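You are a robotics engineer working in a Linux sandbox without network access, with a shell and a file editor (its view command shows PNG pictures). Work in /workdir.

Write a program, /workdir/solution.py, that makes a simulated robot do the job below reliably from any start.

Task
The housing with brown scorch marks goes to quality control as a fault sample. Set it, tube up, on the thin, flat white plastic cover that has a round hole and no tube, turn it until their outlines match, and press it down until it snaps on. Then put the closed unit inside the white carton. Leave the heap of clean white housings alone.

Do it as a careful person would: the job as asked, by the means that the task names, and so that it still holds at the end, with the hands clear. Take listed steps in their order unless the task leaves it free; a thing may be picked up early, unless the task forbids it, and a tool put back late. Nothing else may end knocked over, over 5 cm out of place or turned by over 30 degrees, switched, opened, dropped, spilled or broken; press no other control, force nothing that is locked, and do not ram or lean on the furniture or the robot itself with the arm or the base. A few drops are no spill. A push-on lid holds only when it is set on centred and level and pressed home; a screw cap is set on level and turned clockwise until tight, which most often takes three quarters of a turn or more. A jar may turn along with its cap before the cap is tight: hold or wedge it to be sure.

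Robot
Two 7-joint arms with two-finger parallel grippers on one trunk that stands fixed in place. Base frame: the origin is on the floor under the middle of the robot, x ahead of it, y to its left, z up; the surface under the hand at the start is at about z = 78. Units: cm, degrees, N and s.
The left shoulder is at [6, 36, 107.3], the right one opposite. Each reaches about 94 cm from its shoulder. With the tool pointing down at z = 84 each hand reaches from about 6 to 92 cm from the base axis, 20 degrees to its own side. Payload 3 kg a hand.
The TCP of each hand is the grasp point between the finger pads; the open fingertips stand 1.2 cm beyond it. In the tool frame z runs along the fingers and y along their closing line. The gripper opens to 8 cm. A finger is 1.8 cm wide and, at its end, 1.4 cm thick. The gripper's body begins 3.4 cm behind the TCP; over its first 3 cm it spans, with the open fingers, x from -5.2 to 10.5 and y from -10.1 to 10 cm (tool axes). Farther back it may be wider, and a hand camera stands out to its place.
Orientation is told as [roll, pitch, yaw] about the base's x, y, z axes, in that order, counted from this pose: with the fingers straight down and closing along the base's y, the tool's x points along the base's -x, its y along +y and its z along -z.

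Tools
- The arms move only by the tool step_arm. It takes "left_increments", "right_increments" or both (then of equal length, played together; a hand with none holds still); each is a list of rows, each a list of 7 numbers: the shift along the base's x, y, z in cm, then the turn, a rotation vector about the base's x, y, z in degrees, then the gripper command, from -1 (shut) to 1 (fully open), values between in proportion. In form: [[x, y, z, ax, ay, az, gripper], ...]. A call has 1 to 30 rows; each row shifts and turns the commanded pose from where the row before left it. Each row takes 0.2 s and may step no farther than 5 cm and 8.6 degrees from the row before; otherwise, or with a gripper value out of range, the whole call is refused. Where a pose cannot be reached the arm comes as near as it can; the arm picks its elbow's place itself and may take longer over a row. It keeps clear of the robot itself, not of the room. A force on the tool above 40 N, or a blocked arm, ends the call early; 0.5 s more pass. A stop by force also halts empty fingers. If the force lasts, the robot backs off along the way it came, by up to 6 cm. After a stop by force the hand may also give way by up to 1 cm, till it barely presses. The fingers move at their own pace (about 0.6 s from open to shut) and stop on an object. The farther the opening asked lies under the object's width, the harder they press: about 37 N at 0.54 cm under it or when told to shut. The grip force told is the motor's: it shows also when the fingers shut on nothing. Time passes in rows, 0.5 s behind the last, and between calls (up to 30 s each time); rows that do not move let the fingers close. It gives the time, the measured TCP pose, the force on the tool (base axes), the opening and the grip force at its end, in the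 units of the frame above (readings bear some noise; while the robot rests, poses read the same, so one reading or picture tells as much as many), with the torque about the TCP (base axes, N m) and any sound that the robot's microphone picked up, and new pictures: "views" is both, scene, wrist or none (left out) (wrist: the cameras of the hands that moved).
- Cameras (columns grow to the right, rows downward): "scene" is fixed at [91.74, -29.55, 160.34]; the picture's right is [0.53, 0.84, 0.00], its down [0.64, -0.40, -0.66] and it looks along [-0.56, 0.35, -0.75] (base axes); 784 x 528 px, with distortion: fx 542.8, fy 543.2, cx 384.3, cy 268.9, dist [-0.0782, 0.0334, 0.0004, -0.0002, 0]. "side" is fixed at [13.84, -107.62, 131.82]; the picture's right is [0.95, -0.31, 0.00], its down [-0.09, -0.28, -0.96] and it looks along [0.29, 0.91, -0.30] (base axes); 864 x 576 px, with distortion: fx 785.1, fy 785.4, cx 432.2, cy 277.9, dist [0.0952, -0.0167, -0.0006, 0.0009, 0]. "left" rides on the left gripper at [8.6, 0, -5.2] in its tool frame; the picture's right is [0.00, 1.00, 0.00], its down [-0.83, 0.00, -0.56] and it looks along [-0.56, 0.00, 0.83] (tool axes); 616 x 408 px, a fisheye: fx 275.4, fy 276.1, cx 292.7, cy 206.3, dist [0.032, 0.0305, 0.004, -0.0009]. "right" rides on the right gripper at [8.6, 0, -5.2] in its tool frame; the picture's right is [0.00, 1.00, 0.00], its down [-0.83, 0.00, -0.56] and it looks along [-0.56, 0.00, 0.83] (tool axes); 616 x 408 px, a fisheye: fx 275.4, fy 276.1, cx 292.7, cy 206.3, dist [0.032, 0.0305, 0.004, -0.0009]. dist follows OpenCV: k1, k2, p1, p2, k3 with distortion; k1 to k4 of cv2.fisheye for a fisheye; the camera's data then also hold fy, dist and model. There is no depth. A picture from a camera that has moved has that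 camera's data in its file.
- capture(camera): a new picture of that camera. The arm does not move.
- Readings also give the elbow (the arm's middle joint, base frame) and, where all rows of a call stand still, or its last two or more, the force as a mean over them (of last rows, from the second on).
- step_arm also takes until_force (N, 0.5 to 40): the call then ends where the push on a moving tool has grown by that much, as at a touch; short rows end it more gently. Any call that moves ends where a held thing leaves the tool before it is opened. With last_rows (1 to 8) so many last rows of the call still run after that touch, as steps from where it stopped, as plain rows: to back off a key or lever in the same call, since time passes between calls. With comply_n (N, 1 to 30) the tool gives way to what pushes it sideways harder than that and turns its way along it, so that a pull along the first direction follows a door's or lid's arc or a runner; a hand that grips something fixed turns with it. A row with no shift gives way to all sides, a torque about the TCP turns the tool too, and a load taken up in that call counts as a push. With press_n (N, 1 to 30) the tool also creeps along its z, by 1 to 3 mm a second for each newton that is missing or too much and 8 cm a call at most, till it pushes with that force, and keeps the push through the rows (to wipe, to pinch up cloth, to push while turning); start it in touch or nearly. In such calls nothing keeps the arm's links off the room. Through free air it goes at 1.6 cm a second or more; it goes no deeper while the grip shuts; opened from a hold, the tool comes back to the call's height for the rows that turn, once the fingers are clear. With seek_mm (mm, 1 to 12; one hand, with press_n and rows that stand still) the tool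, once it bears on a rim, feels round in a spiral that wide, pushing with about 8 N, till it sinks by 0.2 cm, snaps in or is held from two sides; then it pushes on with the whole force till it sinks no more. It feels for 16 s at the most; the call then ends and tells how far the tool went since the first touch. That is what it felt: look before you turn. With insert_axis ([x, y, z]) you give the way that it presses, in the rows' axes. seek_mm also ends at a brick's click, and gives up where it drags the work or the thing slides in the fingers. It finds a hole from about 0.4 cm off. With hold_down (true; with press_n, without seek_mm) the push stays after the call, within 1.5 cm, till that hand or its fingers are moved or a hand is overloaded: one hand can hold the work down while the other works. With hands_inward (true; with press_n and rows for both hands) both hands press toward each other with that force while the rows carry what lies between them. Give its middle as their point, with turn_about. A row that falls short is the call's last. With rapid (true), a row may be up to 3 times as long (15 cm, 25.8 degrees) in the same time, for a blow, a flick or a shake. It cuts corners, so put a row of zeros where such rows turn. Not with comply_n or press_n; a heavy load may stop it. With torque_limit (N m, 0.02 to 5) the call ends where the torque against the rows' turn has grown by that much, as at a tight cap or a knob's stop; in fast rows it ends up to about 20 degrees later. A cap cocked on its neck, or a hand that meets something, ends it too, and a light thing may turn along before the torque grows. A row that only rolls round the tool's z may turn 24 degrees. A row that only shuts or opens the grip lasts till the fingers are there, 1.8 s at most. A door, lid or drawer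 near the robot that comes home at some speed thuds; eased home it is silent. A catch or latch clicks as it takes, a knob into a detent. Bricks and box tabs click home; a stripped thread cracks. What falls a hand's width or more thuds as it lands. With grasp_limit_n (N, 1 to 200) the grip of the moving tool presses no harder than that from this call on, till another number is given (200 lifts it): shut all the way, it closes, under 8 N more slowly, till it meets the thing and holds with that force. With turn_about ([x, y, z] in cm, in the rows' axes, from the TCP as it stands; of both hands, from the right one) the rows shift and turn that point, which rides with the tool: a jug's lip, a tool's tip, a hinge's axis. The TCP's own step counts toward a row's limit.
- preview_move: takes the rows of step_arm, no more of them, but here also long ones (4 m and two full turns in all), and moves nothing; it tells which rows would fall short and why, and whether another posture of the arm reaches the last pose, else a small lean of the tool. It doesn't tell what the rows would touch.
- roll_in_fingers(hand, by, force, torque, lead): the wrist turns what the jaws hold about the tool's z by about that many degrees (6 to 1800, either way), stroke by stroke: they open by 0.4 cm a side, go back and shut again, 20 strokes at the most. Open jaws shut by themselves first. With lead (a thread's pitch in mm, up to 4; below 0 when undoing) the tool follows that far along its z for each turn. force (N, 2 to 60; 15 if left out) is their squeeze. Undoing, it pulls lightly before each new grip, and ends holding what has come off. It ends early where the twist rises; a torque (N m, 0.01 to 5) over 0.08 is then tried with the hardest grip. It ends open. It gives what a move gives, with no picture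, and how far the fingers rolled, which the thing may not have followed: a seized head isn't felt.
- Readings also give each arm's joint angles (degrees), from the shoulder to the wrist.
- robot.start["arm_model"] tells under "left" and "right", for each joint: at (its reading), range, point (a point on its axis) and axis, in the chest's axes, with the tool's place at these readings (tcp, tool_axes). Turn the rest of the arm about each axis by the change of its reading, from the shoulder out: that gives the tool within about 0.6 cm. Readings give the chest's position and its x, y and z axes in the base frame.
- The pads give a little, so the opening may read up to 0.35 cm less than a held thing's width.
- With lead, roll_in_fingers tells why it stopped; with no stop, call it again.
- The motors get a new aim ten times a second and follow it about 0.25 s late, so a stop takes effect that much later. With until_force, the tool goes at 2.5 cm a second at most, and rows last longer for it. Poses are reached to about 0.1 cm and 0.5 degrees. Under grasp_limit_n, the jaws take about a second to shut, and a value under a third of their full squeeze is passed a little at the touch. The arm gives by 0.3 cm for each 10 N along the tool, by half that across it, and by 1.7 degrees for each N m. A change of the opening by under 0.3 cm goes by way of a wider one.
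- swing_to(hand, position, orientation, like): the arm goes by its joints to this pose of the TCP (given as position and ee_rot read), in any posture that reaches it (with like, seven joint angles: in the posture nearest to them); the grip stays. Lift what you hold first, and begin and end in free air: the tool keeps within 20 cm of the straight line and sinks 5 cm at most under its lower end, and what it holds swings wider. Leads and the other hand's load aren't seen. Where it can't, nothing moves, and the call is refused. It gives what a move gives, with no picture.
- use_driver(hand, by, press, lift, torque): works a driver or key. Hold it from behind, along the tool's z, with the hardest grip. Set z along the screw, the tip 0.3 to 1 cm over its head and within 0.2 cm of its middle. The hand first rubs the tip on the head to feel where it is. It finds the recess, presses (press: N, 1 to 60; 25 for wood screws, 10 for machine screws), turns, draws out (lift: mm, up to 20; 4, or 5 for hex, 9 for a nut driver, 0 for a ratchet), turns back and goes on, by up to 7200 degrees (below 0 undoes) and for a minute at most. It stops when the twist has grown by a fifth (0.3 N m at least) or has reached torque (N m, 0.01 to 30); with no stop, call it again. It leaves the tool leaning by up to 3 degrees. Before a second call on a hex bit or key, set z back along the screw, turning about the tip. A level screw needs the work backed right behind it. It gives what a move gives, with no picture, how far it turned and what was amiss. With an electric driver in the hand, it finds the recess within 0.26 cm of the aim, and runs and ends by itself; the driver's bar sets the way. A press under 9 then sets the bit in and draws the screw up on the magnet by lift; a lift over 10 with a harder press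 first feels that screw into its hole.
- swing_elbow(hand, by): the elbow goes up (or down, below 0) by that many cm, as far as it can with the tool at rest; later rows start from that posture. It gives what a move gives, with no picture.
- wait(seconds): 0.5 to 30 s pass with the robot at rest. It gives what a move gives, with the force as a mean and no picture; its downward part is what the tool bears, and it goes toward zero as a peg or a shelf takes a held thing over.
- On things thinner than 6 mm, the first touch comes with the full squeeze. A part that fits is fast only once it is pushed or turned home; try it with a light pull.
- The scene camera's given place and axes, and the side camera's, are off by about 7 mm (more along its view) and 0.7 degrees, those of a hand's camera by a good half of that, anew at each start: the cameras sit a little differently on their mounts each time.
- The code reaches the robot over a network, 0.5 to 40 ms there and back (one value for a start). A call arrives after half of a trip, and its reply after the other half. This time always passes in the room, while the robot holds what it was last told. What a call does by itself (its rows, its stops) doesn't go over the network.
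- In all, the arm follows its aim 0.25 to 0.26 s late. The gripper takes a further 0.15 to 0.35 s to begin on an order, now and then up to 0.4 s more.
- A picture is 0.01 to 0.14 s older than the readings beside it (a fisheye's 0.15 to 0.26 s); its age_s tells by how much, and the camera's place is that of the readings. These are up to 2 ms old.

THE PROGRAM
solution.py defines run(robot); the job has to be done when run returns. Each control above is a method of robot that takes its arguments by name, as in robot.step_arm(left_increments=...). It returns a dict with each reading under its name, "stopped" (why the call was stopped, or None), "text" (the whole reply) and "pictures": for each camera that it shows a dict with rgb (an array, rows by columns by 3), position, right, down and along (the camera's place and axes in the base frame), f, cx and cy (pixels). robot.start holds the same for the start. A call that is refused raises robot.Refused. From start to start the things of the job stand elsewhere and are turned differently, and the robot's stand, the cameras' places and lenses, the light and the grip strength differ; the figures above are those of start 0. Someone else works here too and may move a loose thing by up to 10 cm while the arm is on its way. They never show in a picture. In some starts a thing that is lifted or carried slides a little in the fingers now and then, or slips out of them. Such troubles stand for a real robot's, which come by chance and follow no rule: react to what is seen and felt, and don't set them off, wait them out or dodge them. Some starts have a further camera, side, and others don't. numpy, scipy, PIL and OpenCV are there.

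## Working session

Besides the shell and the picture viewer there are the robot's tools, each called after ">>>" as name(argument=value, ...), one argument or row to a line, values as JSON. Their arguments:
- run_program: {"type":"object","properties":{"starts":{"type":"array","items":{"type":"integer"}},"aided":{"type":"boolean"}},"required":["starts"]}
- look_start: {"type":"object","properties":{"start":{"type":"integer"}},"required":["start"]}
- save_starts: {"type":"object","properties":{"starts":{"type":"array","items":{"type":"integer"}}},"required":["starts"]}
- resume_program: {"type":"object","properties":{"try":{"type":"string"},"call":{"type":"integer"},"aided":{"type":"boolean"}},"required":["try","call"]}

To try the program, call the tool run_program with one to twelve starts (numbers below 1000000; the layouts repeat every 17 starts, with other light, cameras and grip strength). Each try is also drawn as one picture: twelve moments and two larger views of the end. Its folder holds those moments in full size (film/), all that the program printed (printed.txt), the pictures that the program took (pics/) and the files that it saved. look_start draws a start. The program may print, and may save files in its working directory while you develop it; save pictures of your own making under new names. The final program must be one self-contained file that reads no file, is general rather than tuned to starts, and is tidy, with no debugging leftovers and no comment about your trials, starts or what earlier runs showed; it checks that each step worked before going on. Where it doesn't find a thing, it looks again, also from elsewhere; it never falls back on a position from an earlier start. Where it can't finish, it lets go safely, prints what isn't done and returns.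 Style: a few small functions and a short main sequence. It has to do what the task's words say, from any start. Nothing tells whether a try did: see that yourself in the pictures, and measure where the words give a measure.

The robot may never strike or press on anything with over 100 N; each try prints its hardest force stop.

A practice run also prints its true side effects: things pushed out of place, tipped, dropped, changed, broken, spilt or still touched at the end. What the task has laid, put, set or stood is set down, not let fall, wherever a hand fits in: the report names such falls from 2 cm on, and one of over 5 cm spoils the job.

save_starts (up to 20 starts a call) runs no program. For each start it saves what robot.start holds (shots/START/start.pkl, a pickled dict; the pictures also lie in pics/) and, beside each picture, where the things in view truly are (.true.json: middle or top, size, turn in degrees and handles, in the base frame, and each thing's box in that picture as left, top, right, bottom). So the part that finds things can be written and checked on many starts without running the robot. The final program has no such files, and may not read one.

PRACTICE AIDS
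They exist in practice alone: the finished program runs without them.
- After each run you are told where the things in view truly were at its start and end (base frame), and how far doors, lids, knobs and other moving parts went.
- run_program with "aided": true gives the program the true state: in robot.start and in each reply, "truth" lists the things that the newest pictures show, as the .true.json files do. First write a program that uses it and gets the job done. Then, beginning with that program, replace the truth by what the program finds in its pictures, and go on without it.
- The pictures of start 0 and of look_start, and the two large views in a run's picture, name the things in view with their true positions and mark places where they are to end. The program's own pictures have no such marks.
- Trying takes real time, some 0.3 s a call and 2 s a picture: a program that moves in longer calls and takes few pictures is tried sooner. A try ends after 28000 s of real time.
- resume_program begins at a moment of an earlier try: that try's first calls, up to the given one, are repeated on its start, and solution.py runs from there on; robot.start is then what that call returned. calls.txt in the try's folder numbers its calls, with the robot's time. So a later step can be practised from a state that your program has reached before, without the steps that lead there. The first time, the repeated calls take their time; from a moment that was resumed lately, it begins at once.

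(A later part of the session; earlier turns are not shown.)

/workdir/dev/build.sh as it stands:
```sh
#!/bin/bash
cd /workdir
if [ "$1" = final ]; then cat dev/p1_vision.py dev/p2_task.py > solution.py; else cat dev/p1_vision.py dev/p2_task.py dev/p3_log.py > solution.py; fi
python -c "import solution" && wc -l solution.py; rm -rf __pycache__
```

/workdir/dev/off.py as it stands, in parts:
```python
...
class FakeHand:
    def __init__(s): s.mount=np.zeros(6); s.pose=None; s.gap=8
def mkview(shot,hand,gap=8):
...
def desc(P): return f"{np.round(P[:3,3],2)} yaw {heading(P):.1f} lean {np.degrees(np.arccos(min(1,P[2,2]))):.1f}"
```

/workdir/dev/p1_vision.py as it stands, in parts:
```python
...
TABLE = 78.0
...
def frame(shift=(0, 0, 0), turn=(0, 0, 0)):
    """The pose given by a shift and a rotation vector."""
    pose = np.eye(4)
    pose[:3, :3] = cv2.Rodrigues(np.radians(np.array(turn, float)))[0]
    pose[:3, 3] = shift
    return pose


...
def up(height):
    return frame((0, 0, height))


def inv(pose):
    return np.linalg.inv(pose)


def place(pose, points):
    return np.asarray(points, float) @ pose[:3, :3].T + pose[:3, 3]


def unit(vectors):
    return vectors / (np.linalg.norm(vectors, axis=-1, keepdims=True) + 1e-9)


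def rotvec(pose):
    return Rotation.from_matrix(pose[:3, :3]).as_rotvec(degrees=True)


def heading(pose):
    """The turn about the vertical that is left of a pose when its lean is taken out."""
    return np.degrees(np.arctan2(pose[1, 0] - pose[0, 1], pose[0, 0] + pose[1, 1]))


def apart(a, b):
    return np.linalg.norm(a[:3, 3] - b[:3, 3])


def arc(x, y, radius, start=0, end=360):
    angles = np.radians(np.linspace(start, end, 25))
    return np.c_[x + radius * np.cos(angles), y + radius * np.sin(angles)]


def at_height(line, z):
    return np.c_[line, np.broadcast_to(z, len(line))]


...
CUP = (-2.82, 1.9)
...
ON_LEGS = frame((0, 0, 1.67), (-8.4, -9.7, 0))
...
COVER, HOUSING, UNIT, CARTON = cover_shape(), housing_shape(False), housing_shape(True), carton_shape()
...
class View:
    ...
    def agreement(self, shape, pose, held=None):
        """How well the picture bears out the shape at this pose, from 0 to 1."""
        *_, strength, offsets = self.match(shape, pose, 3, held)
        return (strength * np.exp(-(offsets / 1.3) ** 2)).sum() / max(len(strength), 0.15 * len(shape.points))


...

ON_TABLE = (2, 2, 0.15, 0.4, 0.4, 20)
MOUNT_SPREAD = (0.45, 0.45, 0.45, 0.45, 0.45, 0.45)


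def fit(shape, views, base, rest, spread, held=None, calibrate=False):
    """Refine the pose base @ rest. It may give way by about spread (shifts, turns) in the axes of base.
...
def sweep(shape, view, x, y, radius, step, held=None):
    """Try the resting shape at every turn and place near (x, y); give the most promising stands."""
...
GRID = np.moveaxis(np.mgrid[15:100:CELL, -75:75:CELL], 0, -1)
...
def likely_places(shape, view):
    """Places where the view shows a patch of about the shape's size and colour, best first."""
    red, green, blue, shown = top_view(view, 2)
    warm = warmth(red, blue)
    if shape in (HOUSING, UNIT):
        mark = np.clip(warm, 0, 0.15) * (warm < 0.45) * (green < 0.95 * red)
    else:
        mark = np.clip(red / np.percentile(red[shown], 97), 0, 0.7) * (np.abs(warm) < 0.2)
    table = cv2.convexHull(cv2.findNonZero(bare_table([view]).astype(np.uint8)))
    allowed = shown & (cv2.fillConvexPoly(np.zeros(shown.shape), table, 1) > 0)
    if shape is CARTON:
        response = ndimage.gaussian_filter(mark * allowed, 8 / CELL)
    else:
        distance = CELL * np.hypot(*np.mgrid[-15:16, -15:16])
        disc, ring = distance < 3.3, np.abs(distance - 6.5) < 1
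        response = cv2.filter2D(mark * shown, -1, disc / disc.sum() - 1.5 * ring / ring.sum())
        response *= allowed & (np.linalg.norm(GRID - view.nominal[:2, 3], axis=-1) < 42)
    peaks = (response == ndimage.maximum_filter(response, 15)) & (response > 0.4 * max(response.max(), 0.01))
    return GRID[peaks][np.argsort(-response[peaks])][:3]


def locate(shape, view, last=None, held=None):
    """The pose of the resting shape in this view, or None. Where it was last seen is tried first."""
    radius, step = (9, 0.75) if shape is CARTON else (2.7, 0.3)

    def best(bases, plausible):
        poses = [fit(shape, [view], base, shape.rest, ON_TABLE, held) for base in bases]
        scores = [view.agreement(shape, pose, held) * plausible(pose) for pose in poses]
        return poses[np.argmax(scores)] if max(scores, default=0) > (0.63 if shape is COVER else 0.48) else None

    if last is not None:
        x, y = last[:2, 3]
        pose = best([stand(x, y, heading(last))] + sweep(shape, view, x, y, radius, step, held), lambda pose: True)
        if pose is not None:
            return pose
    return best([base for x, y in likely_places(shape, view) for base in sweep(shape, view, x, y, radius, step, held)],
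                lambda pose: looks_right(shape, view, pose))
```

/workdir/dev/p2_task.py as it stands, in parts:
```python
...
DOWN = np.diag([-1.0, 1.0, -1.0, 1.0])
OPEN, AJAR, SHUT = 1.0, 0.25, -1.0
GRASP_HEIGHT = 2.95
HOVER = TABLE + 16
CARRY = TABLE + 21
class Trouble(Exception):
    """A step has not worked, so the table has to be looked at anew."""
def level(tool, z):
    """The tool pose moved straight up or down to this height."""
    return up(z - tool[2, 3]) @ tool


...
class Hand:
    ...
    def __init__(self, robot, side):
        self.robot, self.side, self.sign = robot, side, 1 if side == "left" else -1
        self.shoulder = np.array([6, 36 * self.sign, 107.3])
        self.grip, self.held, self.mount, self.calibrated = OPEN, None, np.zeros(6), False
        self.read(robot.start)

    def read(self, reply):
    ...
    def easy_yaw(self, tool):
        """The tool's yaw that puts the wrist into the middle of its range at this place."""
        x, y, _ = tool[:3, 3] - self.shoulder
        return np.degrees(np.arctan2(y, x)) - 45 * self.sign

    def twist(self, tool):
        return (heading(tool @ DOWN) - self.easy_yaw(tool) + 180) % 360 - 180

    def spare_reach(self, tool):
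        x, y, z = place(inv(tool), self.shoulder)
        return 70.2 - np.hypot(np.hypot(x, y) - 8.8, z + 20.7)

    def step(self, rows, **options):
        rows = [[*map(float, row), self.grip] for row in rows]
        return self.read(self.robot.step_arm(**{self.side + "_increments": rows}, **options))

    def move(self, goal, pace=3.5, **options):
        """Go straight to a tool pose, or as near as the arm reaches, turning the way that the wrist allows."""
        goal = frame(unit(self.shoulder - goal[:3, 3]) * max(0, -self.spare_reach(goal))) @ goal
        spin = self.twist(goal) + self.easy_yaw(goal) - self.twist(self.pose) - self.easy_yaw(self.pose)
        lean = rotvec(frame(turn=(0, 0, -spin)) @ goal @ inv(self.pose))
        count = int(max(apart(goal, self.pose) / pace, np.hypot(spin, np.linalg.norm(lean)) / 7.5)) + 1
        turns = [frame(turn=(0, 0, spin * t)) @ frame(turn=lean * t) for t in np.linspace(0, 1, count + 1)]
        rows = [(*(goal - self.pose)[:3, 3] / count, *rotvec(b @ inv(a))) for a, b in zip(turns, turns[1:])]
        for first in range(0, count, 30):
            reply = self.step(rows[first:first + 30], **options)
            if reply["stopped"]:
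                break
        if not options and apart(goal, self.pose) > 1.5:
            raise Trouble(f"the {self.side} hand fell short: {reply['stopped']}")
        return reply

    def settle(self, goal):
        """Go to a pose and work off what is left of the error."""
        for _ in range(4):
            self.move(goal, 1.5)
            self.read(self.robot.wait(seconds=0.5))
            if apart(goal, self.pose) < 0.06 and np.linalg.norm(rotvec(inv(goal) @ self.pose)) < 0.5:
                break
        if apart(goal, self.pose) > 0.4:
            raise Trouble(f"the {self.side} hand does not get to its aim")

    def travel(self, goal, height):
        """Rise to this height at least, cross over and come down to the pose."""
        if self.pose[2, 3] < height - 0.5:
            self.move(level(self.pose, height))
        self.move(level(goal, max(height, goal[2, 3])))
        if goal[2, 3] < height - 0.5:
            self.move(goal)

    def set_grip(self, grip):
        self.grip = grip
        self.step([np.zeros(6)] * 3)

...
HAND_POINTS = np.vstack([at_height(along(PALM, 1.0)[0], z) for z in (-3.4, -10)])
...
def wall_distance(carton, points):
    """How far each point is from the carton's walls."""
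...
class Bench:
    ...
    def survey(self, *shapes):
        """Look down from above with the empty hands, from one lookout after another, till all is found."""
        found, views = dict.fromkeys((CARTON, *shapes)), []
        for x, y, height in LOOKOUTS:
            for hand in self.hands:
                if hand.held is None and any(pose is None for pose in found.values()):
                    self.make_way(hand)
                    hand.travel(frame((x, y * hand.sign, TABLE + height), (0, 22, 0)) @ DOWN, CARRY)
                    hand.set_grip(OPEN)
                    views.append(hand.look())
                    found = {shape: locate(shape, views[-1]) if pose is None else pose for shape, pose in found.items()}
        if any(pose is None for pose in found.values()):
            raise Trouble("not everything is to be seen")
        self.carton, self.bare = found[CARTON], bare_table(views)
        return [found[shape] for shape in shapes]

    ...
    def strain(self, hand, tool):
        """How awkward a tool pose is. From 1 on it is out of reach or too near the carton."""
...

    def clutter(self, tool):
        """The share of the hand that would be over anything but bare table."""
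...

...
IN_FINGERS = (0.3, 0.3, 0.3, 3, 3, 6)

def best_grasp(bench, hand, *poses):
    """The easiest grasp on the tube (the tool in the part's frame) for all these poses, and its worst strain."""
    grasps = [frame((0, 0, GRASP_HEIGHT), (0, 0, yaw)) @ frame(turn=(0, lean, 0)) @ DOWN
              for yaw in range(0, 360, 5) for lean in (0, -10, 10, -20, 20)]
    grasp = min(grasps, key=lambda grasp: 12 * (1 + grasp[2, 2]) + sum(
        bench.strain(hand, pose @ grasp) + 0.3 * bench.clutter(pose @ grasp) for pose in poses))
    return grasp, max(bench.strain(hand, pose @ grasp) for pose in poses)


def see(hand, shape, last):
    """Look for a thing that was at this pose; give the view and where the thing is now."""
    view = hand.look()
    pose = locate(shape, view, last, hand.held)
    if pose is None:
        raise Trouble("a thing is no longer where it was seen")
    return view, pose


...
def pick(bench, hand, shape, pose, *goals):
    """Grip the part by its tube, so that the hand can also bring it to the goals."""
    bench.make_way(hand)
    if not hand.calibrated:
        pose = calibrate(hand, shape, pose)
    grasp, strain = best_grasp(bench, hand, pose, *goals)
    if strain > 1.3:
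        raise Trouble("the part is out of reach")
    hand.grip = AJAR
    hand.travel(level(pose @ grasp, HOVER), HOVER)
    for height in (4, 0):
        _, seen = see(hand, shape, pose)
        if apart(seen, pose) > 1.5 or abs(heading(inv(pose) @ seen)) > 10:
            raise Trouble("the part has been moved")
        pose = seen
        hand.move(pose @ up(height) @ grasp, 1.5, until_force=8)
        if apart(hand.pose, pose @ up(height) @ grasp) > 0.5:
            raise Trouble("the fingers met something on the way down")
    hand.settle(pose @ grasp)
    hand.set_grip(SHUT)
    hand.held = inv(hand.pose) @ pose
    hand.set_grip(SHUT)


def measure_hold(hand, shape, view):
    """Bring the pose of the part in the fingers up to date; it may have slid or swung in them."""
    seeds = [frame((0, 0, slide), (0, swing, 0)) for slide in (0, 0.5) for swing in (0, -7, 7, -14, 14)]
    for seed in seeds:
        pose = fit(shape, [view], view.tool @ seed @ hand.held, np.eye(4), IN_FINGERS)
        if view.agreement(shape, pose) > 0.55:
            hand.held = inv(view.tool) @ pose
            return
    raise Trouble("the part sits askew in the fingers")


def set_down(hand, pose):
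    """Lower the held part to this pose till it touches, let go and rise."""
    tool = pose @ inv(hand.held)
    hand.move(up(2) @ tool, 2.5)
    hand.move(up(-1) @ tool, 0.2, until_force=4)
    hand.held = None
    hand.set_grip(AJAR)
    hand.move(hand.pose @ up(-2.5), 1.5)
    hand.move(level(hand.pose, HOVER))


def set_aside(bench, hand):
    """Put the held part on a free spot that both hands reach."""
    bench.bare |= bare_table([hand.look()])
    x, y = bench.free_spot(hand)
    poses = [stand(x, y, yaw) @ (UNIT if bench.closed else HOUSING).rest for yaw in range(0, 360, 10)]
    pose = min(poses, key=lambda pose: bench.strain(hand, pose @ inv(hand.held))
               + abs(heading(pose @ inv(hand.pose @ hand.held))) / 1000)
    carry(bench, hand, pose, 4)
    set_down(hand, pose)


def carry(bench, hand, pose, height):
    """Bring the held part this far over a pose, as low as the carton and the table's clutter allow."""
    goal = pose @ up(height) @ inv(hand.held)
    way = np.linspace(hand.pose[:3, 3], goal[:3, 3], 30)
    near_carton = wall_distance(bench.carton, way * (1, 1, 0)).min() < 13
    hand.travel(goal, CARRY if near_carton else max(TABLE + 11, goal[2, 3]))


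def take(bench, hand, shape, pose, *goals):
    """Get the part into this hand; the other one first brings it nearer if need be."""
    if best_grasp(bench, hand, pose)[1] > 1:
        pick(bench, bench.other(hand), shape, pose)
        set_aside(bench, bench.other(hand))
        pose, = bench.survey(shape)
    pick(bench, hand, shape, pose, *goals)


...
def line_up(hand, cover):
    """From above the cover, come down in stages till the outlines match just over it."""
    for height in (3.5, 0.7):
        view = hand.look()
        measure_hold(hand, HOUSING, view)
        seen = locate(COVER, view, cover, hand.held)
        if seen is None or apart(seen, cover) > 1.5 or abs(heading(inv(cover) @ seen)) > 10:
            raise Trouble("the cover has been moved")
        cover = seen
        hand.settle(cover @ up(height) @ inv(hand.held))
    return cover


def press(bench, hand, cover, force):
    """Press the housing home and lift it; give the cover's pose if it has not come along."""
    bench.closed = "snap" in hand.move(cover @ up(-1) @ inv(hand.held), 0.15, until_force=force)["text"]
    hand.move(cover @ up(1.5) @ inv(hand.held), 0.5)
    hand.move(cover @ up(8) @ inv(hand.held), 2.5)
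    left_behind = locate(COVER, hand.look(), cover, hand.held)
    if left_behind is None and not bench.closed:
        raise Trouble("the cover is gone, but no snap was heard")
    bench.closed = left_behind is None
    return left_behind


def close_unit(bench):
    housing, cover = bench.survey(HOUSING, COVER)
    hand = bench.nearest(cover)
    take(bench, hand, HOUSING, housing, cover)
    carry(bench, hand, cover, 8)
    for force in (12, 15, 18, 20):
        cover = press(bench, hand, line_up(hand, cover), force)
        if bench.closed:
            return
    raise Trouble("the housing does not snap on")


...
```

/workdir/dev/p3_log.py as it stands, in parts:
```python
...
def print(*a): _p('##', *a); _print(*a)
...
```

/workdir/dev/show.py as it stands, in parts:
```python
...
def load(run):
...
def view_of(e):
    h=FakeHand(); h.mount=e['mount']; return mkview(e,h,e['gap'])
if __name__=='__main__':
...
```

>>> run_program(
  starts=[4,5,6,7,8,9],
)

```text
start 4: the program ran to its end; ended at 126 s after 71 calls; force stops 0; side effects: none; picture: runs/010_start4/film.png
truly, at the start (base frame, cm): plastic cover middle [78.8, -26.5, 78.9], turned -122.0 degrees; white carton middle [51.9, 18.1, 82.6], turned 167.0 degrees; carton top flap middle [49.4, 6.5, 89.7], turned to -6.0 degrees (shut 90.0, open -6.0); carton side flap middle [67.6, 25.6, 82.1], turned to 14.0 degrees (shut 90.0, open 14.0); carton end flap middle [66.1, 15.6, 79.1], turned to 11.0 degrees (shut 90.0, open 12.0); pin dish middle [75.0, 10.0, 78.7], turned -90.0 degrees; scorched housing middle [68.0, -5.3, 79.7], turned -90.0 degrees; plastic housing middle [86.8, 14.9, 79.7], turned -81.0 degrees; plastic housing middle [89.9, 23.2, 80.2], turned -56.0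 degrees; plastic housing middle [92.5, 14.2, 81.8], turned 3.0 degrees; plastic housing middle [90.5, 6.5, 79.7], turned 30.0 degrees; bench scale tare button middle [75.4, 45.5, 79.9], slid to -0.0 (shut 0.0, open 0.2)
truly, at the end (base frame, cm): plastic cover middle [54.3, 18.8, 79.1], turned -115.0 degrees; white carton middle [51.9, 18.1, 82.6], turned 167.0 degrees; carton top flap middle [49.4, 6.5, 89.7], turned to -6.0 degrees (shut 90.0, open -6.0); scorched housing middle [55.1, 19.5, 81.6], turned -114.0 degrees; carton side flap middle [67.6, 25.6, 82.1], turned to 14.0 degrees (shut 90.0, open 14.0); carton end flap middle [66.1, 15.6, 79.1], turned to 10.9 degrees (shut 90.0, open 12.0); steel pin middle [73.4, 12.6, 78.6], turned 57.0 degrees; steel pin middle [73.3, 10.6, 78.6], turned -131.0 degrees; steel pin middle [73.7, 11.1, 78.6], turned -159.0 degrees; steel pin middle [74.6, 12.6, 78.6], turned 13.0 degrees; steel pin middle [74.7, 11.9, 78.9], turned 166.0 degrees; steel pin middle [73.6, 9.7, 78.6], turned 87.0 degrees; steel pin middle [74.9, 10.4, 78.8], turned 151.0 degrees; steel pin middle [75.0, 10.6, 78.6], turned -146.0 degrees; steel pin middle [73.4, 7.8, 78.6], turned 7.0 degrees; steel pin middle [76.2, 12.2, 78.8], turned -13.0 degrees
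truly, parts that move: carton top flap turns from 90 (shut) to -6 (open) degrees: -6 at the start, -6 to -6 on the way, -6 at the end; carton side flap turns from 90 (shut) to 14 (open) degrees: 14 at the start, 14 to 14 on the way, 14 at the end; carton end flap turns from 90 (shut) to 12 (open) degrees: 11 at the start, 10.9 to 11 on the way, 10.9 at the end; bench scale tare button slides from 0 (shut) to 2 (open) mm: -0 at the start, -0 to -0 on the way, -0 at the end; press ram slides from -1 (shut) to 47 (open) mm: -0 at the start, -0 to -0 on the way, -0 at the end
Done: the closed unit lies in the carton.

start 5: the program ran to its end; ended at 132 s after 76 calls; force stops 0; side effects: none; picture: runs/010_start5/film.png
truly, at the start (base frame, cm): plastic cover middle [54.2, -23.2, 78.9], turned -22.0 degrees; white carton middle [52.1, 21.7, 82.6], turned 1.0 degrees; carton top flap middle [51.6, 33.6, 89.7], turned to -6.0 degrees (shut 90.0, open -6.0); steel pin middle [73.4, 12.6, 78.6], turned 57.0 degrees; bench scale tare button middle [75.4, 45.5, 79.9], slid to -0.0 (shut 0.0, open 0.2); steel pin middle [74.6, 12.6, 78.6], turned 13.0 degrees; steel pin middle [74.7, 11.9, 78.9], turned 166.0 degrees; steel pin middle [73.7, 11.1, 78.6], turned -159.0 degrees; carton end flap middle [37.7, 20.6, 79.1], turned to 11.0 degrees (shut 90.0, open 12.0); steel pin middle [73.3, 10.6, 78.6], turned -131.0 degrees; steel pin middle [76.2, 12.2, 78.8], turned -13.0 degrees; steel pin middle [75.4, 11.5, 78.6], turned -163.0 degrees; steel pin middle [76.3, 12.3, 78.6], turned -118.0 degrees; steel pin middle [74.9, 10.4, 78.8], turned 151.0 degrees; steel pin middle [73.6, 9.7, 78.6], turned 87.0 degrees; carton side flap middle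 [38.7, 10.6, 82.1], turned to 14.0 degrees (shut 90.0, open 14.0)
truly, at the end (base frame, cm): plastic cover middle [50.6, 19.2, 79.1], turned -16.0 degrees; white carton middle [52.1, 21.7, 82.6], turned 1.0 degrees; carton top flap middle [51.6, 33.6, 89.7], turned to -6.0 degrees (shut 90.0, open -6.0); scorched housing middle [49.8, 19.9, 81.6], turned -16.0 degrees; carton side flap middle [38.7, 10.6, 82.1], turned to 14.0 degrees (shut 90.0, open 14.0); carton end flap middle [37.7, 20.6, 79.1], turned to 10.9 degrees (shut 90.0, open 12.0); steel pin middle [73.4, 12.6, 78.6], turned 57.0 degrees; steel pin middle [73.3, 10.6, 78.6], turned -131.0 degrees; steel pin middle [73.7, 11.1, 78.6], turned -159.0 degrees; steel pin middle [74.6, 12.6, 78.6], turned 13.0 degrees; steel pin middle [74.7, 11.9, 78.9], turned 166.0 degrees; steel pin middle [73.6, 9.7, 78.6], turned 87.0 degrees; steel pin middle [73.4, 7.8, 78.6], turned 7.0 degrees; steel pin middle [74.9, 10.4, 78.8], turned 151.0 degrees; steel pin middle [75.0, 10.6, 78.6], turned -146.0 degrees; steel pin middle [75.4, 11.5, 78.6], turned -163.0 degrees
truly, parts that move: carton top flap turns from 90 (shut) to -6 (open) degrees: -6 at the start, -6 to -6 on the way, -6 at the end; bench scale tare button slides from 0 (shut) to 2 (open) mm: -0 at the start, -0 to -0 on the way, -0 at the end; carton end flap turns from 90 (shut) to 12 (open) degrees: 11 at the start, 10.9 to 11 on the way, 10.9 at the end; carton side flap turns from 90 (shut) to 14 (open) degrees: 14 at the start, 14 to 14 on the way, 14 at the end
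Done: the closed unit lies in the carton.

start 6: the program ran to its end; ended at 183 s after 103 calls; force stops 0; side effects: none; picture: runs/010_start6/film.png
truly, at the start (base frame, cm): plastic cover middle [62.8, -22.4, 78.9], turned 177.0 degrees; white carton middle [48.7, 44.1, 82.6], turned -53.0 degrees; carton top flap middle [58.1, 51.5, 89.7], turned to -6.0 degrees (shut 90.0, open -6.0); scorched housing middle [63.0, -0.3, 79.7], turned -90.0 degrees; bench scale tare button middle [70.4, 50.5, 79.9], slid to -0.0 (shut 0.0, open 0.2); carton side flap middle [31.9, 48.3, 82.1], turned to 14.0 degrees (shut 90.0, open 14.0); press ram middle [97.9, -2.0, 101.8], slid to -0.0 (shut -0.1, open 4.7); carton end flap middle [39.4, 55.1, 79.1], turned to 11.0 degrees (shut 90.0, open 12.0); black pawl middle [83.6, -36.7, 78.6], turned -159.0 degrees
truly, at the end (base frame, cm): plastic cover middle [47.3, 45.1, 79.1], turned -82.0 degrees; white carton middle [48.7, 44.1, 82.6], turned -53.0 degrees; carton top flap middle [58.1, 51.5, 89.7], turned to -6.0 degrees (shut 90.0, open -6.0); scorched housing middle [47.6, 46.2, 81.6], turned -82.0 degrees; carton end flap middle [39.4, 55.1, 79.1], turned to 10.9 degrees (shut 90.0, open 12.0); carton side flap middle [31.9, 48.3, 82.1], turned to 14.0 degrees (shut 90.0, open 14.0); bench scale tare button middle [70.4, 50.5, 79.9], slid to -0.0 (shut 0.0, open 0.2); bench scale middle [79.0, 56.0, 78.9], turned -90.0 degrees; sponge middle [75.0, 72.5, 79.6]; pin dish middle [70.0, 15.0, 78.7], turned -90.0 degrees
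truly, parts that move: carton top flap turns from 90 (shut) to -6 (open) degrees: -6 at the start, -6 to -6 on the way, -6 at the end; bench scale tare button slides from 0 (shut) to 2 (open) mm: -0 at the start, -0 to -0 on the way, -0 at the end; carton side flap turns from 90 (shut) to 14 (open) degrees: 14 at the start, 14 to 14 on the way, 14 at the end; press ram slides from -1 (shut) to 47 (open) mm: -0 at the start, -0 to -0 on the way, -0 at the end; carton end flap turns from 90 (shut) to 12 (open) degrees: 11 at the start, 10.9 to 11 on the way, 10.9 at the end
Done: the closed unit lies in the carton.

start 7: the program ran to its end; ended at 127 s after 68 calls; force stops 0; side effects: none; picture: runs/010_start7/film.png
truly, at the start (base frame, cm): plastic cover middle [70.0, -18.3, 78.9], turned -107.0 degrees; white carton middle [48.3, 24.2, 82.6], turned 15.0 degrees; carton top flap middle [44.9, 35.6, 89.7], turned to -6.0 degrees (shut 90.0, open -6.0); scorched housing middle [63.0, -0.3, 79.7], turned -90.0 degrees; carton side flap middle [38.0, 10.1, 82.1], turned to 14.0 degrees (shut 90.0, open 14.0); black pawl middle [83.6, -36.7, 78.6], turned -159.0 degrees; carton end flap middle [34.6, 19.6, 79.1], turned to 11.0 degrees (shut 90.0, open 12.0); black pawl middle [83.5, -37.9, 78.4], turned -79.0 degrees; black pawl middle [82.8, -39.3, 78.2], turned -14.0 degrees; black pawl middle [85.0, -37.0, 78.6], turned 66.0 degrees; black pawl middle [84.3, -39.1, 78.6], turned -135.0 degrees; steel pin middle [68.4, 17.6, 78.6], turned 57.0 degrees; black pawl middle [84.0, -40.5, 78.8], turned -120.0 degrees; steel pin middle [68.7, 16.1, 78.6], turned -159.0 degrees; steel pin middle [68.3, 15.6, 78.6], turned -131.0 degrees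; steel pin middle [69.7, 16.9, 78.9], turned 166.0 degrees
truly, at the end (base frame, cm): plastic cover middle [47.0, 20.8, 79.1], turned -45.0 degrees; white carton middle [48.3, 24.2, 82.6], turned 15.0 degrees; carton top flap middle [44.9, 35.6, 89.7], turned to -6.0 degrees (shut 90.0, open -6.0); scorched housing middle [46.6, 21.8, 81.6], turned -45.0 degrees; carton side flap middle [38.0, 10.1, 82.1], turned to 14.0 degrees (shut 90.0, open 14.0); carton end flap middle [34.6, 19.6, 79.1], turned to 10.9 degrees (shut 90.0, open 12.0); steel pin middle [68.4, 17.6, 78.6], turned 57.0 degrees; steel pin middle [68.3, 15.6, 78.6], turned -131.0 degrees; steel pin middle [68.7, 16.1, 78.6], turned -159.0 degrees; steel pin middle [68.6, 14.7, 78.6], turned 87.0 degrees; steel pin middle [69.6, 17.6, 78.6], turned 13.0 degrees; steel pin middle [69.7, 16.9, 78.9], turned 166.0 degrees; steel pin middle [68.4, 12.8, 78.6], turned 7.0 degrees; steel pin middle [69.9, 15.4, 78.8], turned 151.0 degrees; steel pin middle [68.8, 12.9, 78.6], turned 2.0 degrees; steel pin middle [70.0, 15.6, 78.6], turned -146.0 degrees
truly, parts that move: carton top flap turns from 90 (shut) to -6 (open) degrees: -6 at the start, -6 to -6 on the way, -6 at the end; carton side flap turns from 90 (shut) to 14 (open) degrees: 14 at the start, 14 to 14 on the way, 14 at the end; carton end flap turns from 90 (shut) to 12 (open) degrees: 11 at the start, 10.9 to 11 on the way, 10.9 at the end; bench scale tare button slides from 0 (shut) to 2 (open) mm: -0 at the start, -0 to -0 on the way, -0 at the end
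Done: the closed unit lies in the carton.

start 8: the program ran to its end; ended at 237 s after 133 calls; force stops 0; side effects: none; picture: runs/010_start8/film.png
truly, at the start (base frame, cm): plastic cover middle [60.4, -39.9, 78.9], turned 173.0 degrees; white carton middle [54.8, 29.4, 82.6], turned 36.0 degrees; carton side flap middle [50.1, 12.6, 82.1], turned to 14.0 degrees (shut 90.0, open 14.0); steel pin middle [73.4, 12.6, 78.6], turned 57.0 degrees; steel pin middle [74.7, 11.9, 78.9], turned 166.0 degrees; steel pin middle [73.7, 11.1, 78.6], turned -159.0 degrees; steel pin middle [73.3, 10.6, 78.6], turned -131.0 degrees; steel pin middle [74.9, 10.4, 78.8], turned 151.0 degrees; steel pin middle [73.6, 9.7, 78.6], turned 87.0 degrees; steel pin middle [76.2, 12.2, 78.8], turned -13.0 degrees; steel pin middle [75.0, 10.6, 78.6], turned -146.0 degrees; steel pin middle [75.4, 11.5, 78.6], turned -163.0 degrees; steel pin middle [75.3, 8.9, 78.9], turned -6.0 degrees; steel pin middle [74.9, 9.8, 78.6], turned 32.0 degrees; steel pin middle [73.4, 7.8, 78.6], turned 7.0 degrees; steel pin middle [76.3, 12.3, 78.6], turned -118.0 degrees
truly, at the end (base frame, cm): plastic cover middle [52.1, 27.2, 79.1], turned -131.0 degrees; white carton middle [54.8, 29.4, 82.6], turned 36.0 degrees; carton top flap middle [47.6, 38.9, 89.7], turned to -6.0 degrees (shut 90.0, open -6.0); scorched housing middle [53.0, 27.7, 81.6], turned -130.0 degrees; carton side flap middle [50.1, 12.6, 82.1], turned to 14.0 degrees (shut 90.0, open 14.0); carton end flap middle [43.6, 20.3, 79.1], turned to 10.9 degrees (shut 90.0, open 12.0); steel pin middle [73.4, 12.6, 78.6], turned 57.0 degrees; steel pin middle [73.7, 11.1, 78.6], turned -159.0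 degrees; steel pin middle [74.7, 11.9, 78.9], turned 166.0 degrees; steel pin middle [73.3, 10.6, 78.6], turned -131.0 degrees; bench scale tare button middle [75.4, 45.5, 79.9], slid to -0.0 (shut 0.0, open 0.2); steel pin middle [73.6, 9.7, 78.6], turned 87.0 degrees; steel pin middle [75.4, 11.5, 78.6], turned -163.0 degrees; steel pin middle [76.2, 12.2, 78.8], turned -13.0 degrees; steel pin middle [74.9, 10.4, 78.8], turned 151.0 degrees; steel pin middle [75.0, 10.6, 78.6], turned -146.0 degrees
truly, parts that move: carton side flap turns from 90 (shut) to 14 (open) degrees: 14 at the start, 14 to 14 on the way, 14 at the end; carton top flap turns from 90 (shut) to -6 (open) degrees: -6 at the start, -6 to -6 on the way, -6 at the end; carton end flap turns from 90 (shut) to 12 (open) degrees: 11 at the start, 10.9 to 11 on the way, 10.9 at the end; bench scale tare button slides from 0 (shut) to 2 (open) mm: -0 at the start, -0 to -0 on the way, -0 at the end
Setback: the tube is not between the fingers.
Done: the closed unit lies in the carton.

start 9: the program ran to its end; ended at 130 s after 66 calls; force stops 0; side effects: none; picture: runs/010_start9/film.png
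truly, at the start (base frame, cm): plastic cover middle [71.2, -22.6, 78.9], turned 160.0 degrees; white carton middle [37.7, 26.1, 82.6], turned -56.0 degrees; carton top flap middle [47.5, 32.9, 89.7], turned to -6.0 degrees (shut 90.0, open -6.0); scorched housing middle [53.0, -10.3, 79.7], turned -90.0 degrees; plastic housing middle [74.9, 18.2, 80.2], turned -56.0 degrees; pin dish middle [60.0, 5.0, 78.7], turned -90.0 degrees; bench scale tare button middle [60.4, 40.5, 79.9], slid to -0.0 (shut 0.0, open 0.2); plastic housing middle [71.8, 9.9, 79.7], turned -81.0 degrees; plastic housing middle [77.3, 24.5, 79.7], turned -150.0 degrees; plastic housing middle [77.5, 9.2, 81.8], turned 3.0 degrees; press ram middle [87.9, -12.0, 101.8], slid to -0.0 (shut -0.1, open 4.7); plastic housing middle [80.5, 15.0, 79.9], turned 123.0 degrees
truly, at the end (base frame, cm): plastic cover middle [36.3, 25.9, 79.1], turned -6.0 degrees; white carton middle [37.7, 26.1, 82.6], turned -56.0 degrees; carton top flap middle [47.5, 32.9, 89.7], turned to -6.0 degrees (shut 90.0, open -6.0); scorched housing middle [35.4, 26.4, 81.6], turned -6.0 degrees; carton side flap middle [21.1, 31.5, 82.1], turned to 14.0 degrees (shut 90.0, open 14.0); carton end flap middle [29.1, 37.7, 79.1], turned to 10.9 degrees (shut 90.0, open 12.0); bench scale tare button middle [60.4, 40.5, 79.9], slid to -0.0 (shut 0.0, open 0.2); steel pin middle [58.4, 7.6, 78.6], turned 57.0 degrees; steel pin middle [59.6, 7.6, 78.6], turned 13.0 degrees; steel pin middle [58.7, 6.1, 78.6], turned -159.0 degrees; steel pin middle [59.7, 6.9, 78.9], turned 166.0 degrees; steel pin middle [58.3, 5.6, 78.6], turned -131.0 degrees; steel pin middle [58.6, 4.7, 78.6], turned 87.0 degrees; steel pin middle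 [60.4, 6.5, 78.6], turned -163.0 degrees; steel pin middle [61.2, 7.2, 78.8], turned -13.0 degrees; steel pin middle [61.3, 7.3, 78.6], turned -118.0 degrees
truly, parts that move: carton top flap turns from 90 (shut) to -6 (open) degrees: -6 at the start, -6 to -6 on the way, -6 at the end; bench scale tare button slides from 0 (shut) to 2 (open) mm: -0 at the start, -0 to -0 on the way, -0 at the end; press ram slides from -1 (shut) to 47 (open) mm: -0 at the start, -0 to -0 on the way, -0 at the end; carton end flap turns from 90 (shut) to 12 (open) degrees: 11 at the start, 10.9 to 11 on the way, 10.9 at the end; carton side flap turns from 90 (shut) to 14 (open) degrees: 14 at the start, 14 to 14 on the way, 14 at the end; press lever turns from 0 (shut) to 128 (open) degrees: -0 at the start, -0 to -0 on the way, -0 at the end
Done: the closed unit lies in the carton.
```

```bash
cd /workdir; grep -h -v "best_grasp\|place_in" runs/010_start8/log.txt | sed -n 7,40p | cut -c1-230; grep -h "hold\|line_up" runs/010_start[45679]/log.txt | awk '{printf "%s | ", $0} NR%3==0{print ""}' | cut -c1-220
```

```text
[30] calibrate [-0.22 -0.29 -0.08  0.04 -0.05 -0.02] (68.00,-4.99,78.01) y-89.6 l0.0
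[36] v4 r housing (68.02,-5.00,78.02) y-89.6 l0.0 0.79
[43] v5 r housing (68.01,-4.98,78.04) y-89.4 l0.2 0.84
[57] pick gap 2.45
[60]    right ['heard: thud'] stopped in row 9 (right hand): the held thing left the tool [65.7, -23.01, 90.31] [-0.5, -2.4, -0.9] 0.0
[60] ## Setback: the tube is not between the fingers.
[72] v6 r carton (54.55,29.53,78.07) y36.8 l0.2 0.71
[72] v6 r housing (66.72,-12.01,77.99) y-110.6 l0.0 0.61
[72] v6 r cover (61.37,-40.04,79.67) y173.0 l12.8 0.82
[88] v7 r housing (66.81,-12.13,78.03) y-110.9 l0.0 0.82
[95] v8 r housing (66.79,-12.09,78.04) y-110.6 l0.2 0.83
[105] pick gap 2.42
[110] v9 hold [ 0.01 -0.12 -0.73] [-0.9  1.1  0.3] 0.79
[110] v9 r cover (61.35,-40.10,79.72) y172.7 l12.8 0.88
[118] v10 hold [-0.01 -0.   -0.02] [ 0.1  0.2 -0. ] 0.82
[118] v10 r cover (61.33,-40.09,79.70) y172.6 l12.8 0.93
[124] line_up [0.01 0.   0.7 ] [-0.1 -0.   0.2]
[126]    right ['heard: snap'] stopped in row 11 (right hand): TOUCH [61.99, -40.71, 83.3] [0.1, -0.7, 1.1] 2.4
[130] v11 r cover None 
[142] v12 l carton (109.10,-65.80,78.02) y-153.4 l0.0 0.69
[152]    right [] stopped in row 13 (right hand): TOUCH [51.18, -18.48, 83.3] [-0.1, -0.1, 1.2] 2.4
[156] set_down (50.50,-18.00,79.67) y-170.0 l12.8
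[164] v14 r carton (54.57,29.49,78.07) y36.6 l0.1 0.70
[164] v14 r unit (50.32,-18.04,79.65) y-169.7 l12.8 0.62
[178] v15 l unit (50.54,-17.26,80.25) y-170.2 l13.0 0.78
[182] v16 l unit (49.89,-17.49,80.24) y-170.1 l12.8 0.73
[186] v17 l unit (49.80,-18.19,80.02) y-170.1 l12.6 0.65
[186] calibrate [ 0.49  0.06  0.79 -0.08  0.18  0.17] (50.40,-17.99,79.74) y-170.2 l12.7
[193] v18 l unit (50.41,-18.01,79.74) y-170.3 l12.8 0.84
[199] v19 l unit (50.38,-18.01,79.72) y-170.5 l12.7 0.79
[213] pick gap 2.46
[219] v20 l carton (54.85,29.36,77.99) y35.9 l0.1 0.63
[227]    left [] stopped in row 12 (left hand): TOUCH [53.45, 27.91, 82.77] [0.5, 0.4, 0.6] 2.46
[230] set_down (52.82,27.89,79.86) y-132.1 l12.8
[60] v6 hold [ 0.02 -0.08  0.03] [-0.2  0.2  0.4] 0.70 | [71] v7 hold [-0.05 -0.01 -0.03] [-0.1  0.1  0. ] 0.73 | [75] line_up [ 0.03 -0.02  0.7 ] [0.2 0.2 0.2] | 
[64] v6 hold [-0.09 -0.02 -0.86] [ 0.2  0.3 -0.6] 0.59 | [75] v7 hold [-0.1   0.12 -0.39] [ 1.9  1.8 -0.4] 0.56 | [84] line_up [-0.03 -0.05  0.67] [-0.3  0.3 -0.1] | 
[60] v6 hold [0.02 0.05 0.03] [ 0.1  0.2 -0. ] 0.63 | [69] v7 hold [-0.02  0.   -0.01] [-0.   0.1 -0.1] 0.63 | [73] line_up [-0.03 -0.02  0.74] [-0.2  0.2  0. ] | 
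[59] v6 hold [-0.    0.06  0.  ] [ 0.1  0.4 -0.1] 0.79 | [70] v7 hold [-0.   -0.03  0.01] [ 0.   0.1 -0. ] 0.79 | [76] line_up [-0.02  0.01  0.66] [-0.2 -0.   0.3] | 
[65] v6 hold [-0.   -0.09  0.01] [-0.3  0.2 -0.2] 0.71 | [72] v7 hold [-0.01 -0.01  0.02] [-0.  0.  0.] 0.74 | [76] line_up [-0.    0.03  0.67] [0.2 0.2 0.2] | 
```

```bash
cd /workdir && python - <<'E'
s=open('dev/p2_task.py').read()
def rep(a,b):
    global s
    assert s.count(a)==1,(s.count(a),a)
    s=s.replace(a,b)
def between(a,b,new):
    global s
    i=s.index(a); j=s.index(b,i); s=s[:i]+new+s[j:]
rep("GRASP_HEIGHT = 2.95\n","")
between("    def move(self","    def settle",'''    def path(self, start, goal, pace):
        """Poses on the straight way between two tool poses, turning the way that the wrist allows."""
        spin = self.twist(goal) + self.easy_yaw(goal) - self.twist(start) - self.easy_yaw(start)
        lean = rotvec(frame(turn=(0, 0, -spin)) @ goal @ inv(start))
        count = int(max(apart(goal, start) / pace, np.hypot(spin, np.linalg.norm(lean)) / 7.5)) + 1
        return [frame(start[:3, 3] + t * (goal - start)[:3, 3], (0, 0, t * spin)) @ frame(turn=t * lean)
                @ frame(-start[:3, 3]) @ start for t in np.linspace(0, 1, count + 1)]

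    def move(self, goal, pace=3.5, **options):
        """Go straight to a tool pose, or as near as the arm reaches; give the last reply."""
        goal = frame(unit(self.shoulder - goal[:3, 3]) * max(0, -self.spare_reach(goal))) @ goal
        poses = self.path(self.pose, goal, pace)
        rows = [(*(b - a)[:3, 3], *rotvec(b @ inv(a))) for a, b in zip(poses, poses[1:])]
        for first in range(0, len(rows), 30):
            reply = self.step(rows[first:first + 30], **options)
            if reply["stopped"]:
                break
        if not options and apart(goal, self.pose) > 1.5:
            raise Trouble(f"the {self.side} hand did not get through ({reply['stopped']})")
        return reply

''')
rep("locate(shape, views[-1]) if pose is None else pose for shape, pose in found.items()}",
    "locate(shape, views[-1], self.carton if shape is CARTON else None)\n                             if pose is None else pose for shape, pose in found.items()}")
between("def best_grasp","def see(",'''def tube_grasp(yaw, lean):
    """The tool in the part's frame, as deep on the tube as the plate or the cup beside it allows."""
    over_cup = abs(place(frame(turn=(0, 0, -yaw)), (*CUP, 0))[0]) < 2.75
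    return frame((0, 0, (2.95 if over_cup else 2.35) + abs(lean) / 100), (0, 0, yaw)) @ frame(turn=(0, lean, 0)) @ DOWN


def best_grasp(bench, hand, *poses):
    """The easiest grasp for a part that has to be in all these poses, and its worst strain."""
    def cost(grasp):
        awkward = sum(bench.strain(hand, pose @ grasp) + 0.3 * bench.clutter(pose @ grasp) for pose in poses)
        return awkward + 0.5 * grasp[2, 3] + 10 * grasp[2, 2]

    grasp = min((tube_grasp(yaw, lean) for yaw in range(0, 360, 5) for lean in (0, -10, 10, -20, 20)), key=cost)
    return grasp, max(bench.strain(hand, pose @ grasp) for pose in poses)


''')
rep('''    hand.settle(pose @ grasp)
    hand.set_grip(SHUT)
    hand.held = inv(hand.pose) @ pose
    hand.set_grip(SHUT)
''','''    hand.grasp = grasp
    grip(hand, pose)


def grip(hand, pose):
    """Shut the open fingers on the tube of the part at this pose."""
    hand.settle(pose @ hand.grasp)
    hand.set_grip(SHUT)
    hand.held = inv(hand.pose) @ pose
    hand.set_grip(SHUT)
''')
rep("self.grip, self.held, self.mount, self.calibrated = OPEN, None, np.zeros(6), False",
    "self.grip, self.grasp, self.held = OPEN, None, None\n        self.mount, self.calibrated = np.zeros(6), False")
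between("def measure_hold","def set_down",'''def measure_hold(hand, shape, view):
    """Bring the pose of the part in the fingers up to date; it may have slid or swung in them."""
    best = 0.45
    for swing in (0, -8, 8):
        for slide in (0, 0.4, 0.8, 1.2, 1.6, 2.0):
            seed = view.tool @ frame((0, 0, slide), (0, swing, 0)) @ inv(hand.grasp)
            pose = fit(shape, [view], seed, np.eye(4), IN_FINGERS)
            if view.agreement(shape, pose) > best:
                best, hand.held = view.agreement(shape, pose), inv(view.tool) @ pose
            if best > 0.68:
                return
    if best == 0.45:
        raise Trouble("the part sits askew in the fingers")


''')
rep('''    hand.move(up(2) @ tool, 2.5)
''','''    hand.move(up(2.5) @ tool, 2.5)
''')
between("def carry(","def take(",'''def carry(bench, hand, goal):
    """Bring the held part to a tool pose, as low as the carton's walls allow."""
    points = np.vstack([HAND_POINTS, place(hand.held, at_height(arc(0, 0, 6), -2))])
    for height in np.linspace(max(TABLE + 8, goal[2, 3]), CARRY, 10):
        way = hand.path(level(hand.pose, height), level(goal, height), 1.5)
        if min(wall_distance(bench.carton, place(tool, points)).min() for tool in way) > 1.2:
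            break
    hand.travel(goal, height)


''')
rep("    carry(bench, hand, pose, 4)\n","    carry(bench, hand, up(3) @ pose @ inv(hand.held))\n")
rep("    carry(bench, hand, cover, 8)\n","    carry(bench, hand, cover @ up(5.5) @ inv(hand.held))\n")
rep("for height in (3.5, 0.7):","for height in (3.2, 0.8):")
rep('''    hand.move(cover @ up(1.5) @ inv(hand.held), 0.5)
    hand.move(cover @ up(8) @ inv(hand.held), 2.5)
''','''    if bench.closed and apart(hand.pose, cover @ hand.grasp) > 0.4:
        hand.held = None
        hand.set_grip(AJAR)
        grip(hand, cover)
    hand.move(cover @ up(1.5) @ inv(hand.held), 0.5)
    hand.move(cover @ up(5.5) @ inv(hand.held), 2.5)
''')
open('dev/p2_task.py','w').write(s)
s=open('dev/p1_vision.py').read()
rep('''        response *= allowed & (np.linalg.norm(GRID - view.nominal[:2, 3], axis=-1) < 42)
''','''    response *= allowed & (np.linalg.norm(GRID - view.nominal[:2, 3], axis=-1) < (60 if shape is CARTON else 42))
''')
open('dev/p1_vision.py','w').write(s)
E
dev/build.sh; python dev/show.py 010_start8 f12 f21 && python - <<'E'
import sys; sys.path.insert(0,'/workdir/dev')
from show import *
L=load('010_start8'); v=view_of(L[12]); print(likely_places(CARTON,v)); p=locate(CARTON,v); print(p is not None and (desc(p),v.agreement(CARTON,p)))
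for r in ('010_start4','010_start5','010_start6','010_start7','010_start8','010_start9'):
    e=load(r)[-1]; v=view_of(e); T=v.tool
    lp=likely_places(UNIT,v); ps=[fit(UNIT,[v],up(.2)@b,ON_LEGS,ON_TABLE) for b in sweep(UNIT,v,*lp[0],2.7,.3)]
    print(r,lp[0],[(round(v.agreement(UNIT,p),2),round(heading(p))) for p in ps])
E
```

```text
875 solution.py
[[55.  28.5]
 [99.5 17. ]]
('[54.6  28.66 78.17] yaw 36.1 lean 0.3', np.float64(0.5254481326123129))
010_start4 [54.5 18.5] [(np.float64(0.27), 102), (np.float64(0.24), 62), (np.float64(0.66), -115)]
010_start5 [51.  19.5] [(np.float64(0.22), 93), (np.float64(0.21), 77), (np.float64(0.25), -155)]
010_start6 [48.  44.5] [(np.float64(0.2), 31), (np.float64(0.19), 4), (np.float64(0.24), 81)]
010_start7 [47.5 21. ] [(np.float64(0.26), 170), (np.float64(0.24), -148), (np.float64(0.19), -81)]
010_start8 [50.   6.5] [(np.float64(0.13), 104), (np.float64(0.26), 68), (np.float64(0.22), -76)]
010_start9 [36.5 26. ] [(np.float64(0.2), -142), (np.float64(0.16), -84), (np.float64(0.21), 79)]
```

View /tmp/a.png

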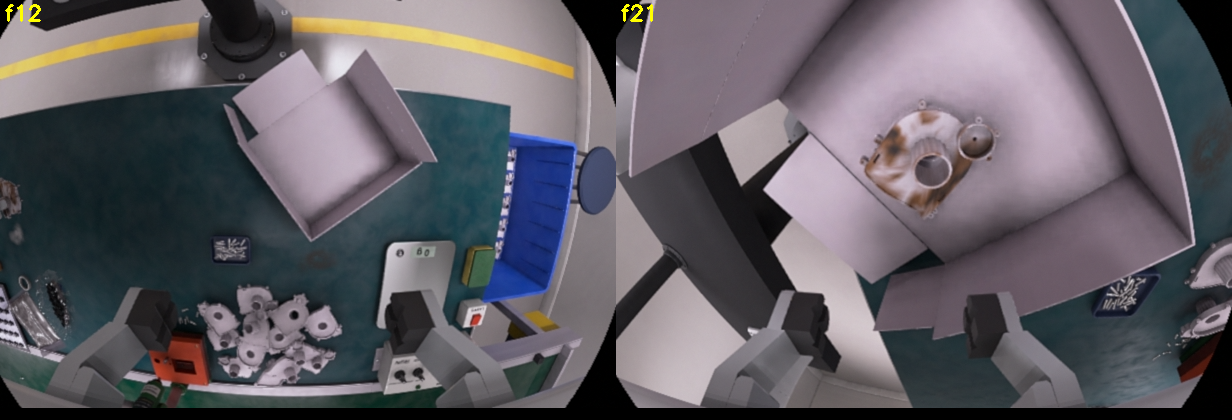

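```bash
cd /workdir && python - <<'E'
s=open('dev/p1_vision.py').read()
def rep(a,b):
    global s
    assert s.count(a)==1,(s.count(a),a)
    s=s.replace(a,b)
rep("ON_TABLE = (2, 2, 0.15, 0.4, 0.4, 20)\n","ON_TABLE = (2, 2, 0.15, 0.4, 0.4, 20)\nNEAR_TABLE = (2, 2, 0.6, 0.8, 0.8, 20)\n")
rep("""    def best(bases, plausible):
        poses = [fit(shape, [view], base, shape.rest, ON_TABLE, held) for base in bases]""","""    spread = ON_TABLE if view.hand.calibrated else NEAR_TABLE

    def best(bases, plausible):
        poses = [fit(shape, [view], base, shape.rest, spread, held) for base in bases]""")
s=s.replace("else (2.7, 0.3)\n\n    spread","else (2.7, 0.3)\n    spread")
open('dev/p1_vision.py','w').write(s)
E
sed -i 's/s.pose=None; s.gap=8/s.pose=None; s.gap=8; s.calibrated=False/' dev/off.py; sed -i "s/h.mount=e\['mount'\];/h.mount=e['mount']; h.calibrated=bool(np.any(e['mount']));/" dev/show.py
python - <<'E'
import sys; sys.path.insert(0,'/workdir/dev')
from show import *
L=load('010_start8'); v=view_of(L[12]); p=locate(CARTON,v); print(desc(p),v.agreement(CARTON,p))
E
cat > dev/sum.sh <<'E'
#!/bin/bash
# one line per try: slides, setbacks, lowest agreements
for d in $(ls -d /workdir/runs/$1_start* | sort -V); do python - $d <<'P'
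import sys,re
d=sys.argv[1]; L=open(d+'/log.txt').read().split('\n'); out=[]; low={}
for l in L:
    m=re.search(r'v(\d+) hold \[\s*(\S+)\s+(\S+)\s+(\S+?)\s*\] \[(.*)\] (\S+)',l)
    if m:
        low['hold']=min(low.get('hold',1),float(m[6]))
        if max(abs(float(m[i])) for i in (2,3,4))>.2: out.append(f'slide@v{m[1]} {m[2]},{m[3]},{m[4]} [{" ".join(m[5].split())}]')
    m=re.search(r'v(\d+) (\w) (\w+) (.*) (0\.\d\d)$',l)
    if m: low[m[3]]=min(low.get(m[3],1),float(m[5]))
    m=re.search(r'v(\d+) (\w) (\w+) None',l)
    if m and not (m[3]=='cover' and 'snap' in prev): out.append(f'no-{m[3]}@v{m[1]}')
    if '##' in l and 'Done' not in l: out.append(l.replace('## ',''))
    if 'thud' in l: out.append('THUD')
    if 'line_up' in l: out.append('press')
    if 'snap' in l: out.append('snap')
    if 'pick gap' in l: out.append('pick')
    if 'set_down' in l: out.append('down')
    if 'pick gap' in l or 'line_up' in l or 'snap' in l or re.search(r' v\d',l): prev=l
print(d.split('_')[-1],' '.join(out)[:600],'|',' '.join(f'{k[:3]}{v:.2f}' for k,v in low.items()))
P
done
E
chmod +x dev/sum.sh; dev/sum.sh 010; dev/build.sh
```

```text
[54.57 28.67 78.81] yaw 36.1 lean 0.2 0.7349428959636635
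start4 pick press snap down | car0.73 hou0.59 cov0.78 hol0.70
start5 pick slide@v6 -0.09,-0.02,-0.86 [0.2 0.3 -0.6] slide@v7 -0.1,0.12,-0.39 [1.9 1.8 -0.4] press snap down | car0.66 hou0.51 cov0.72 hol0.56
start6 pick press snap down pick down | car0.66 hou0.54 cov0.76 hol0.63 uni0.48
start7 pick press snap down | car0.71 hou0.67 cov0.78 hol0.79
start8 pick THUD [60] Setback: the tube is not between the fingers. pick slide@v9 0.01,-0.12,-0.73 [-0.9 1.1 0.3] press snap down pick down | car0.63 hou0.61 cov0.82 hol0.79 uni0.62
start9 pick press snap down | car0.66 hou0.62 cov0.80 hol0.71
877 solution.py
```

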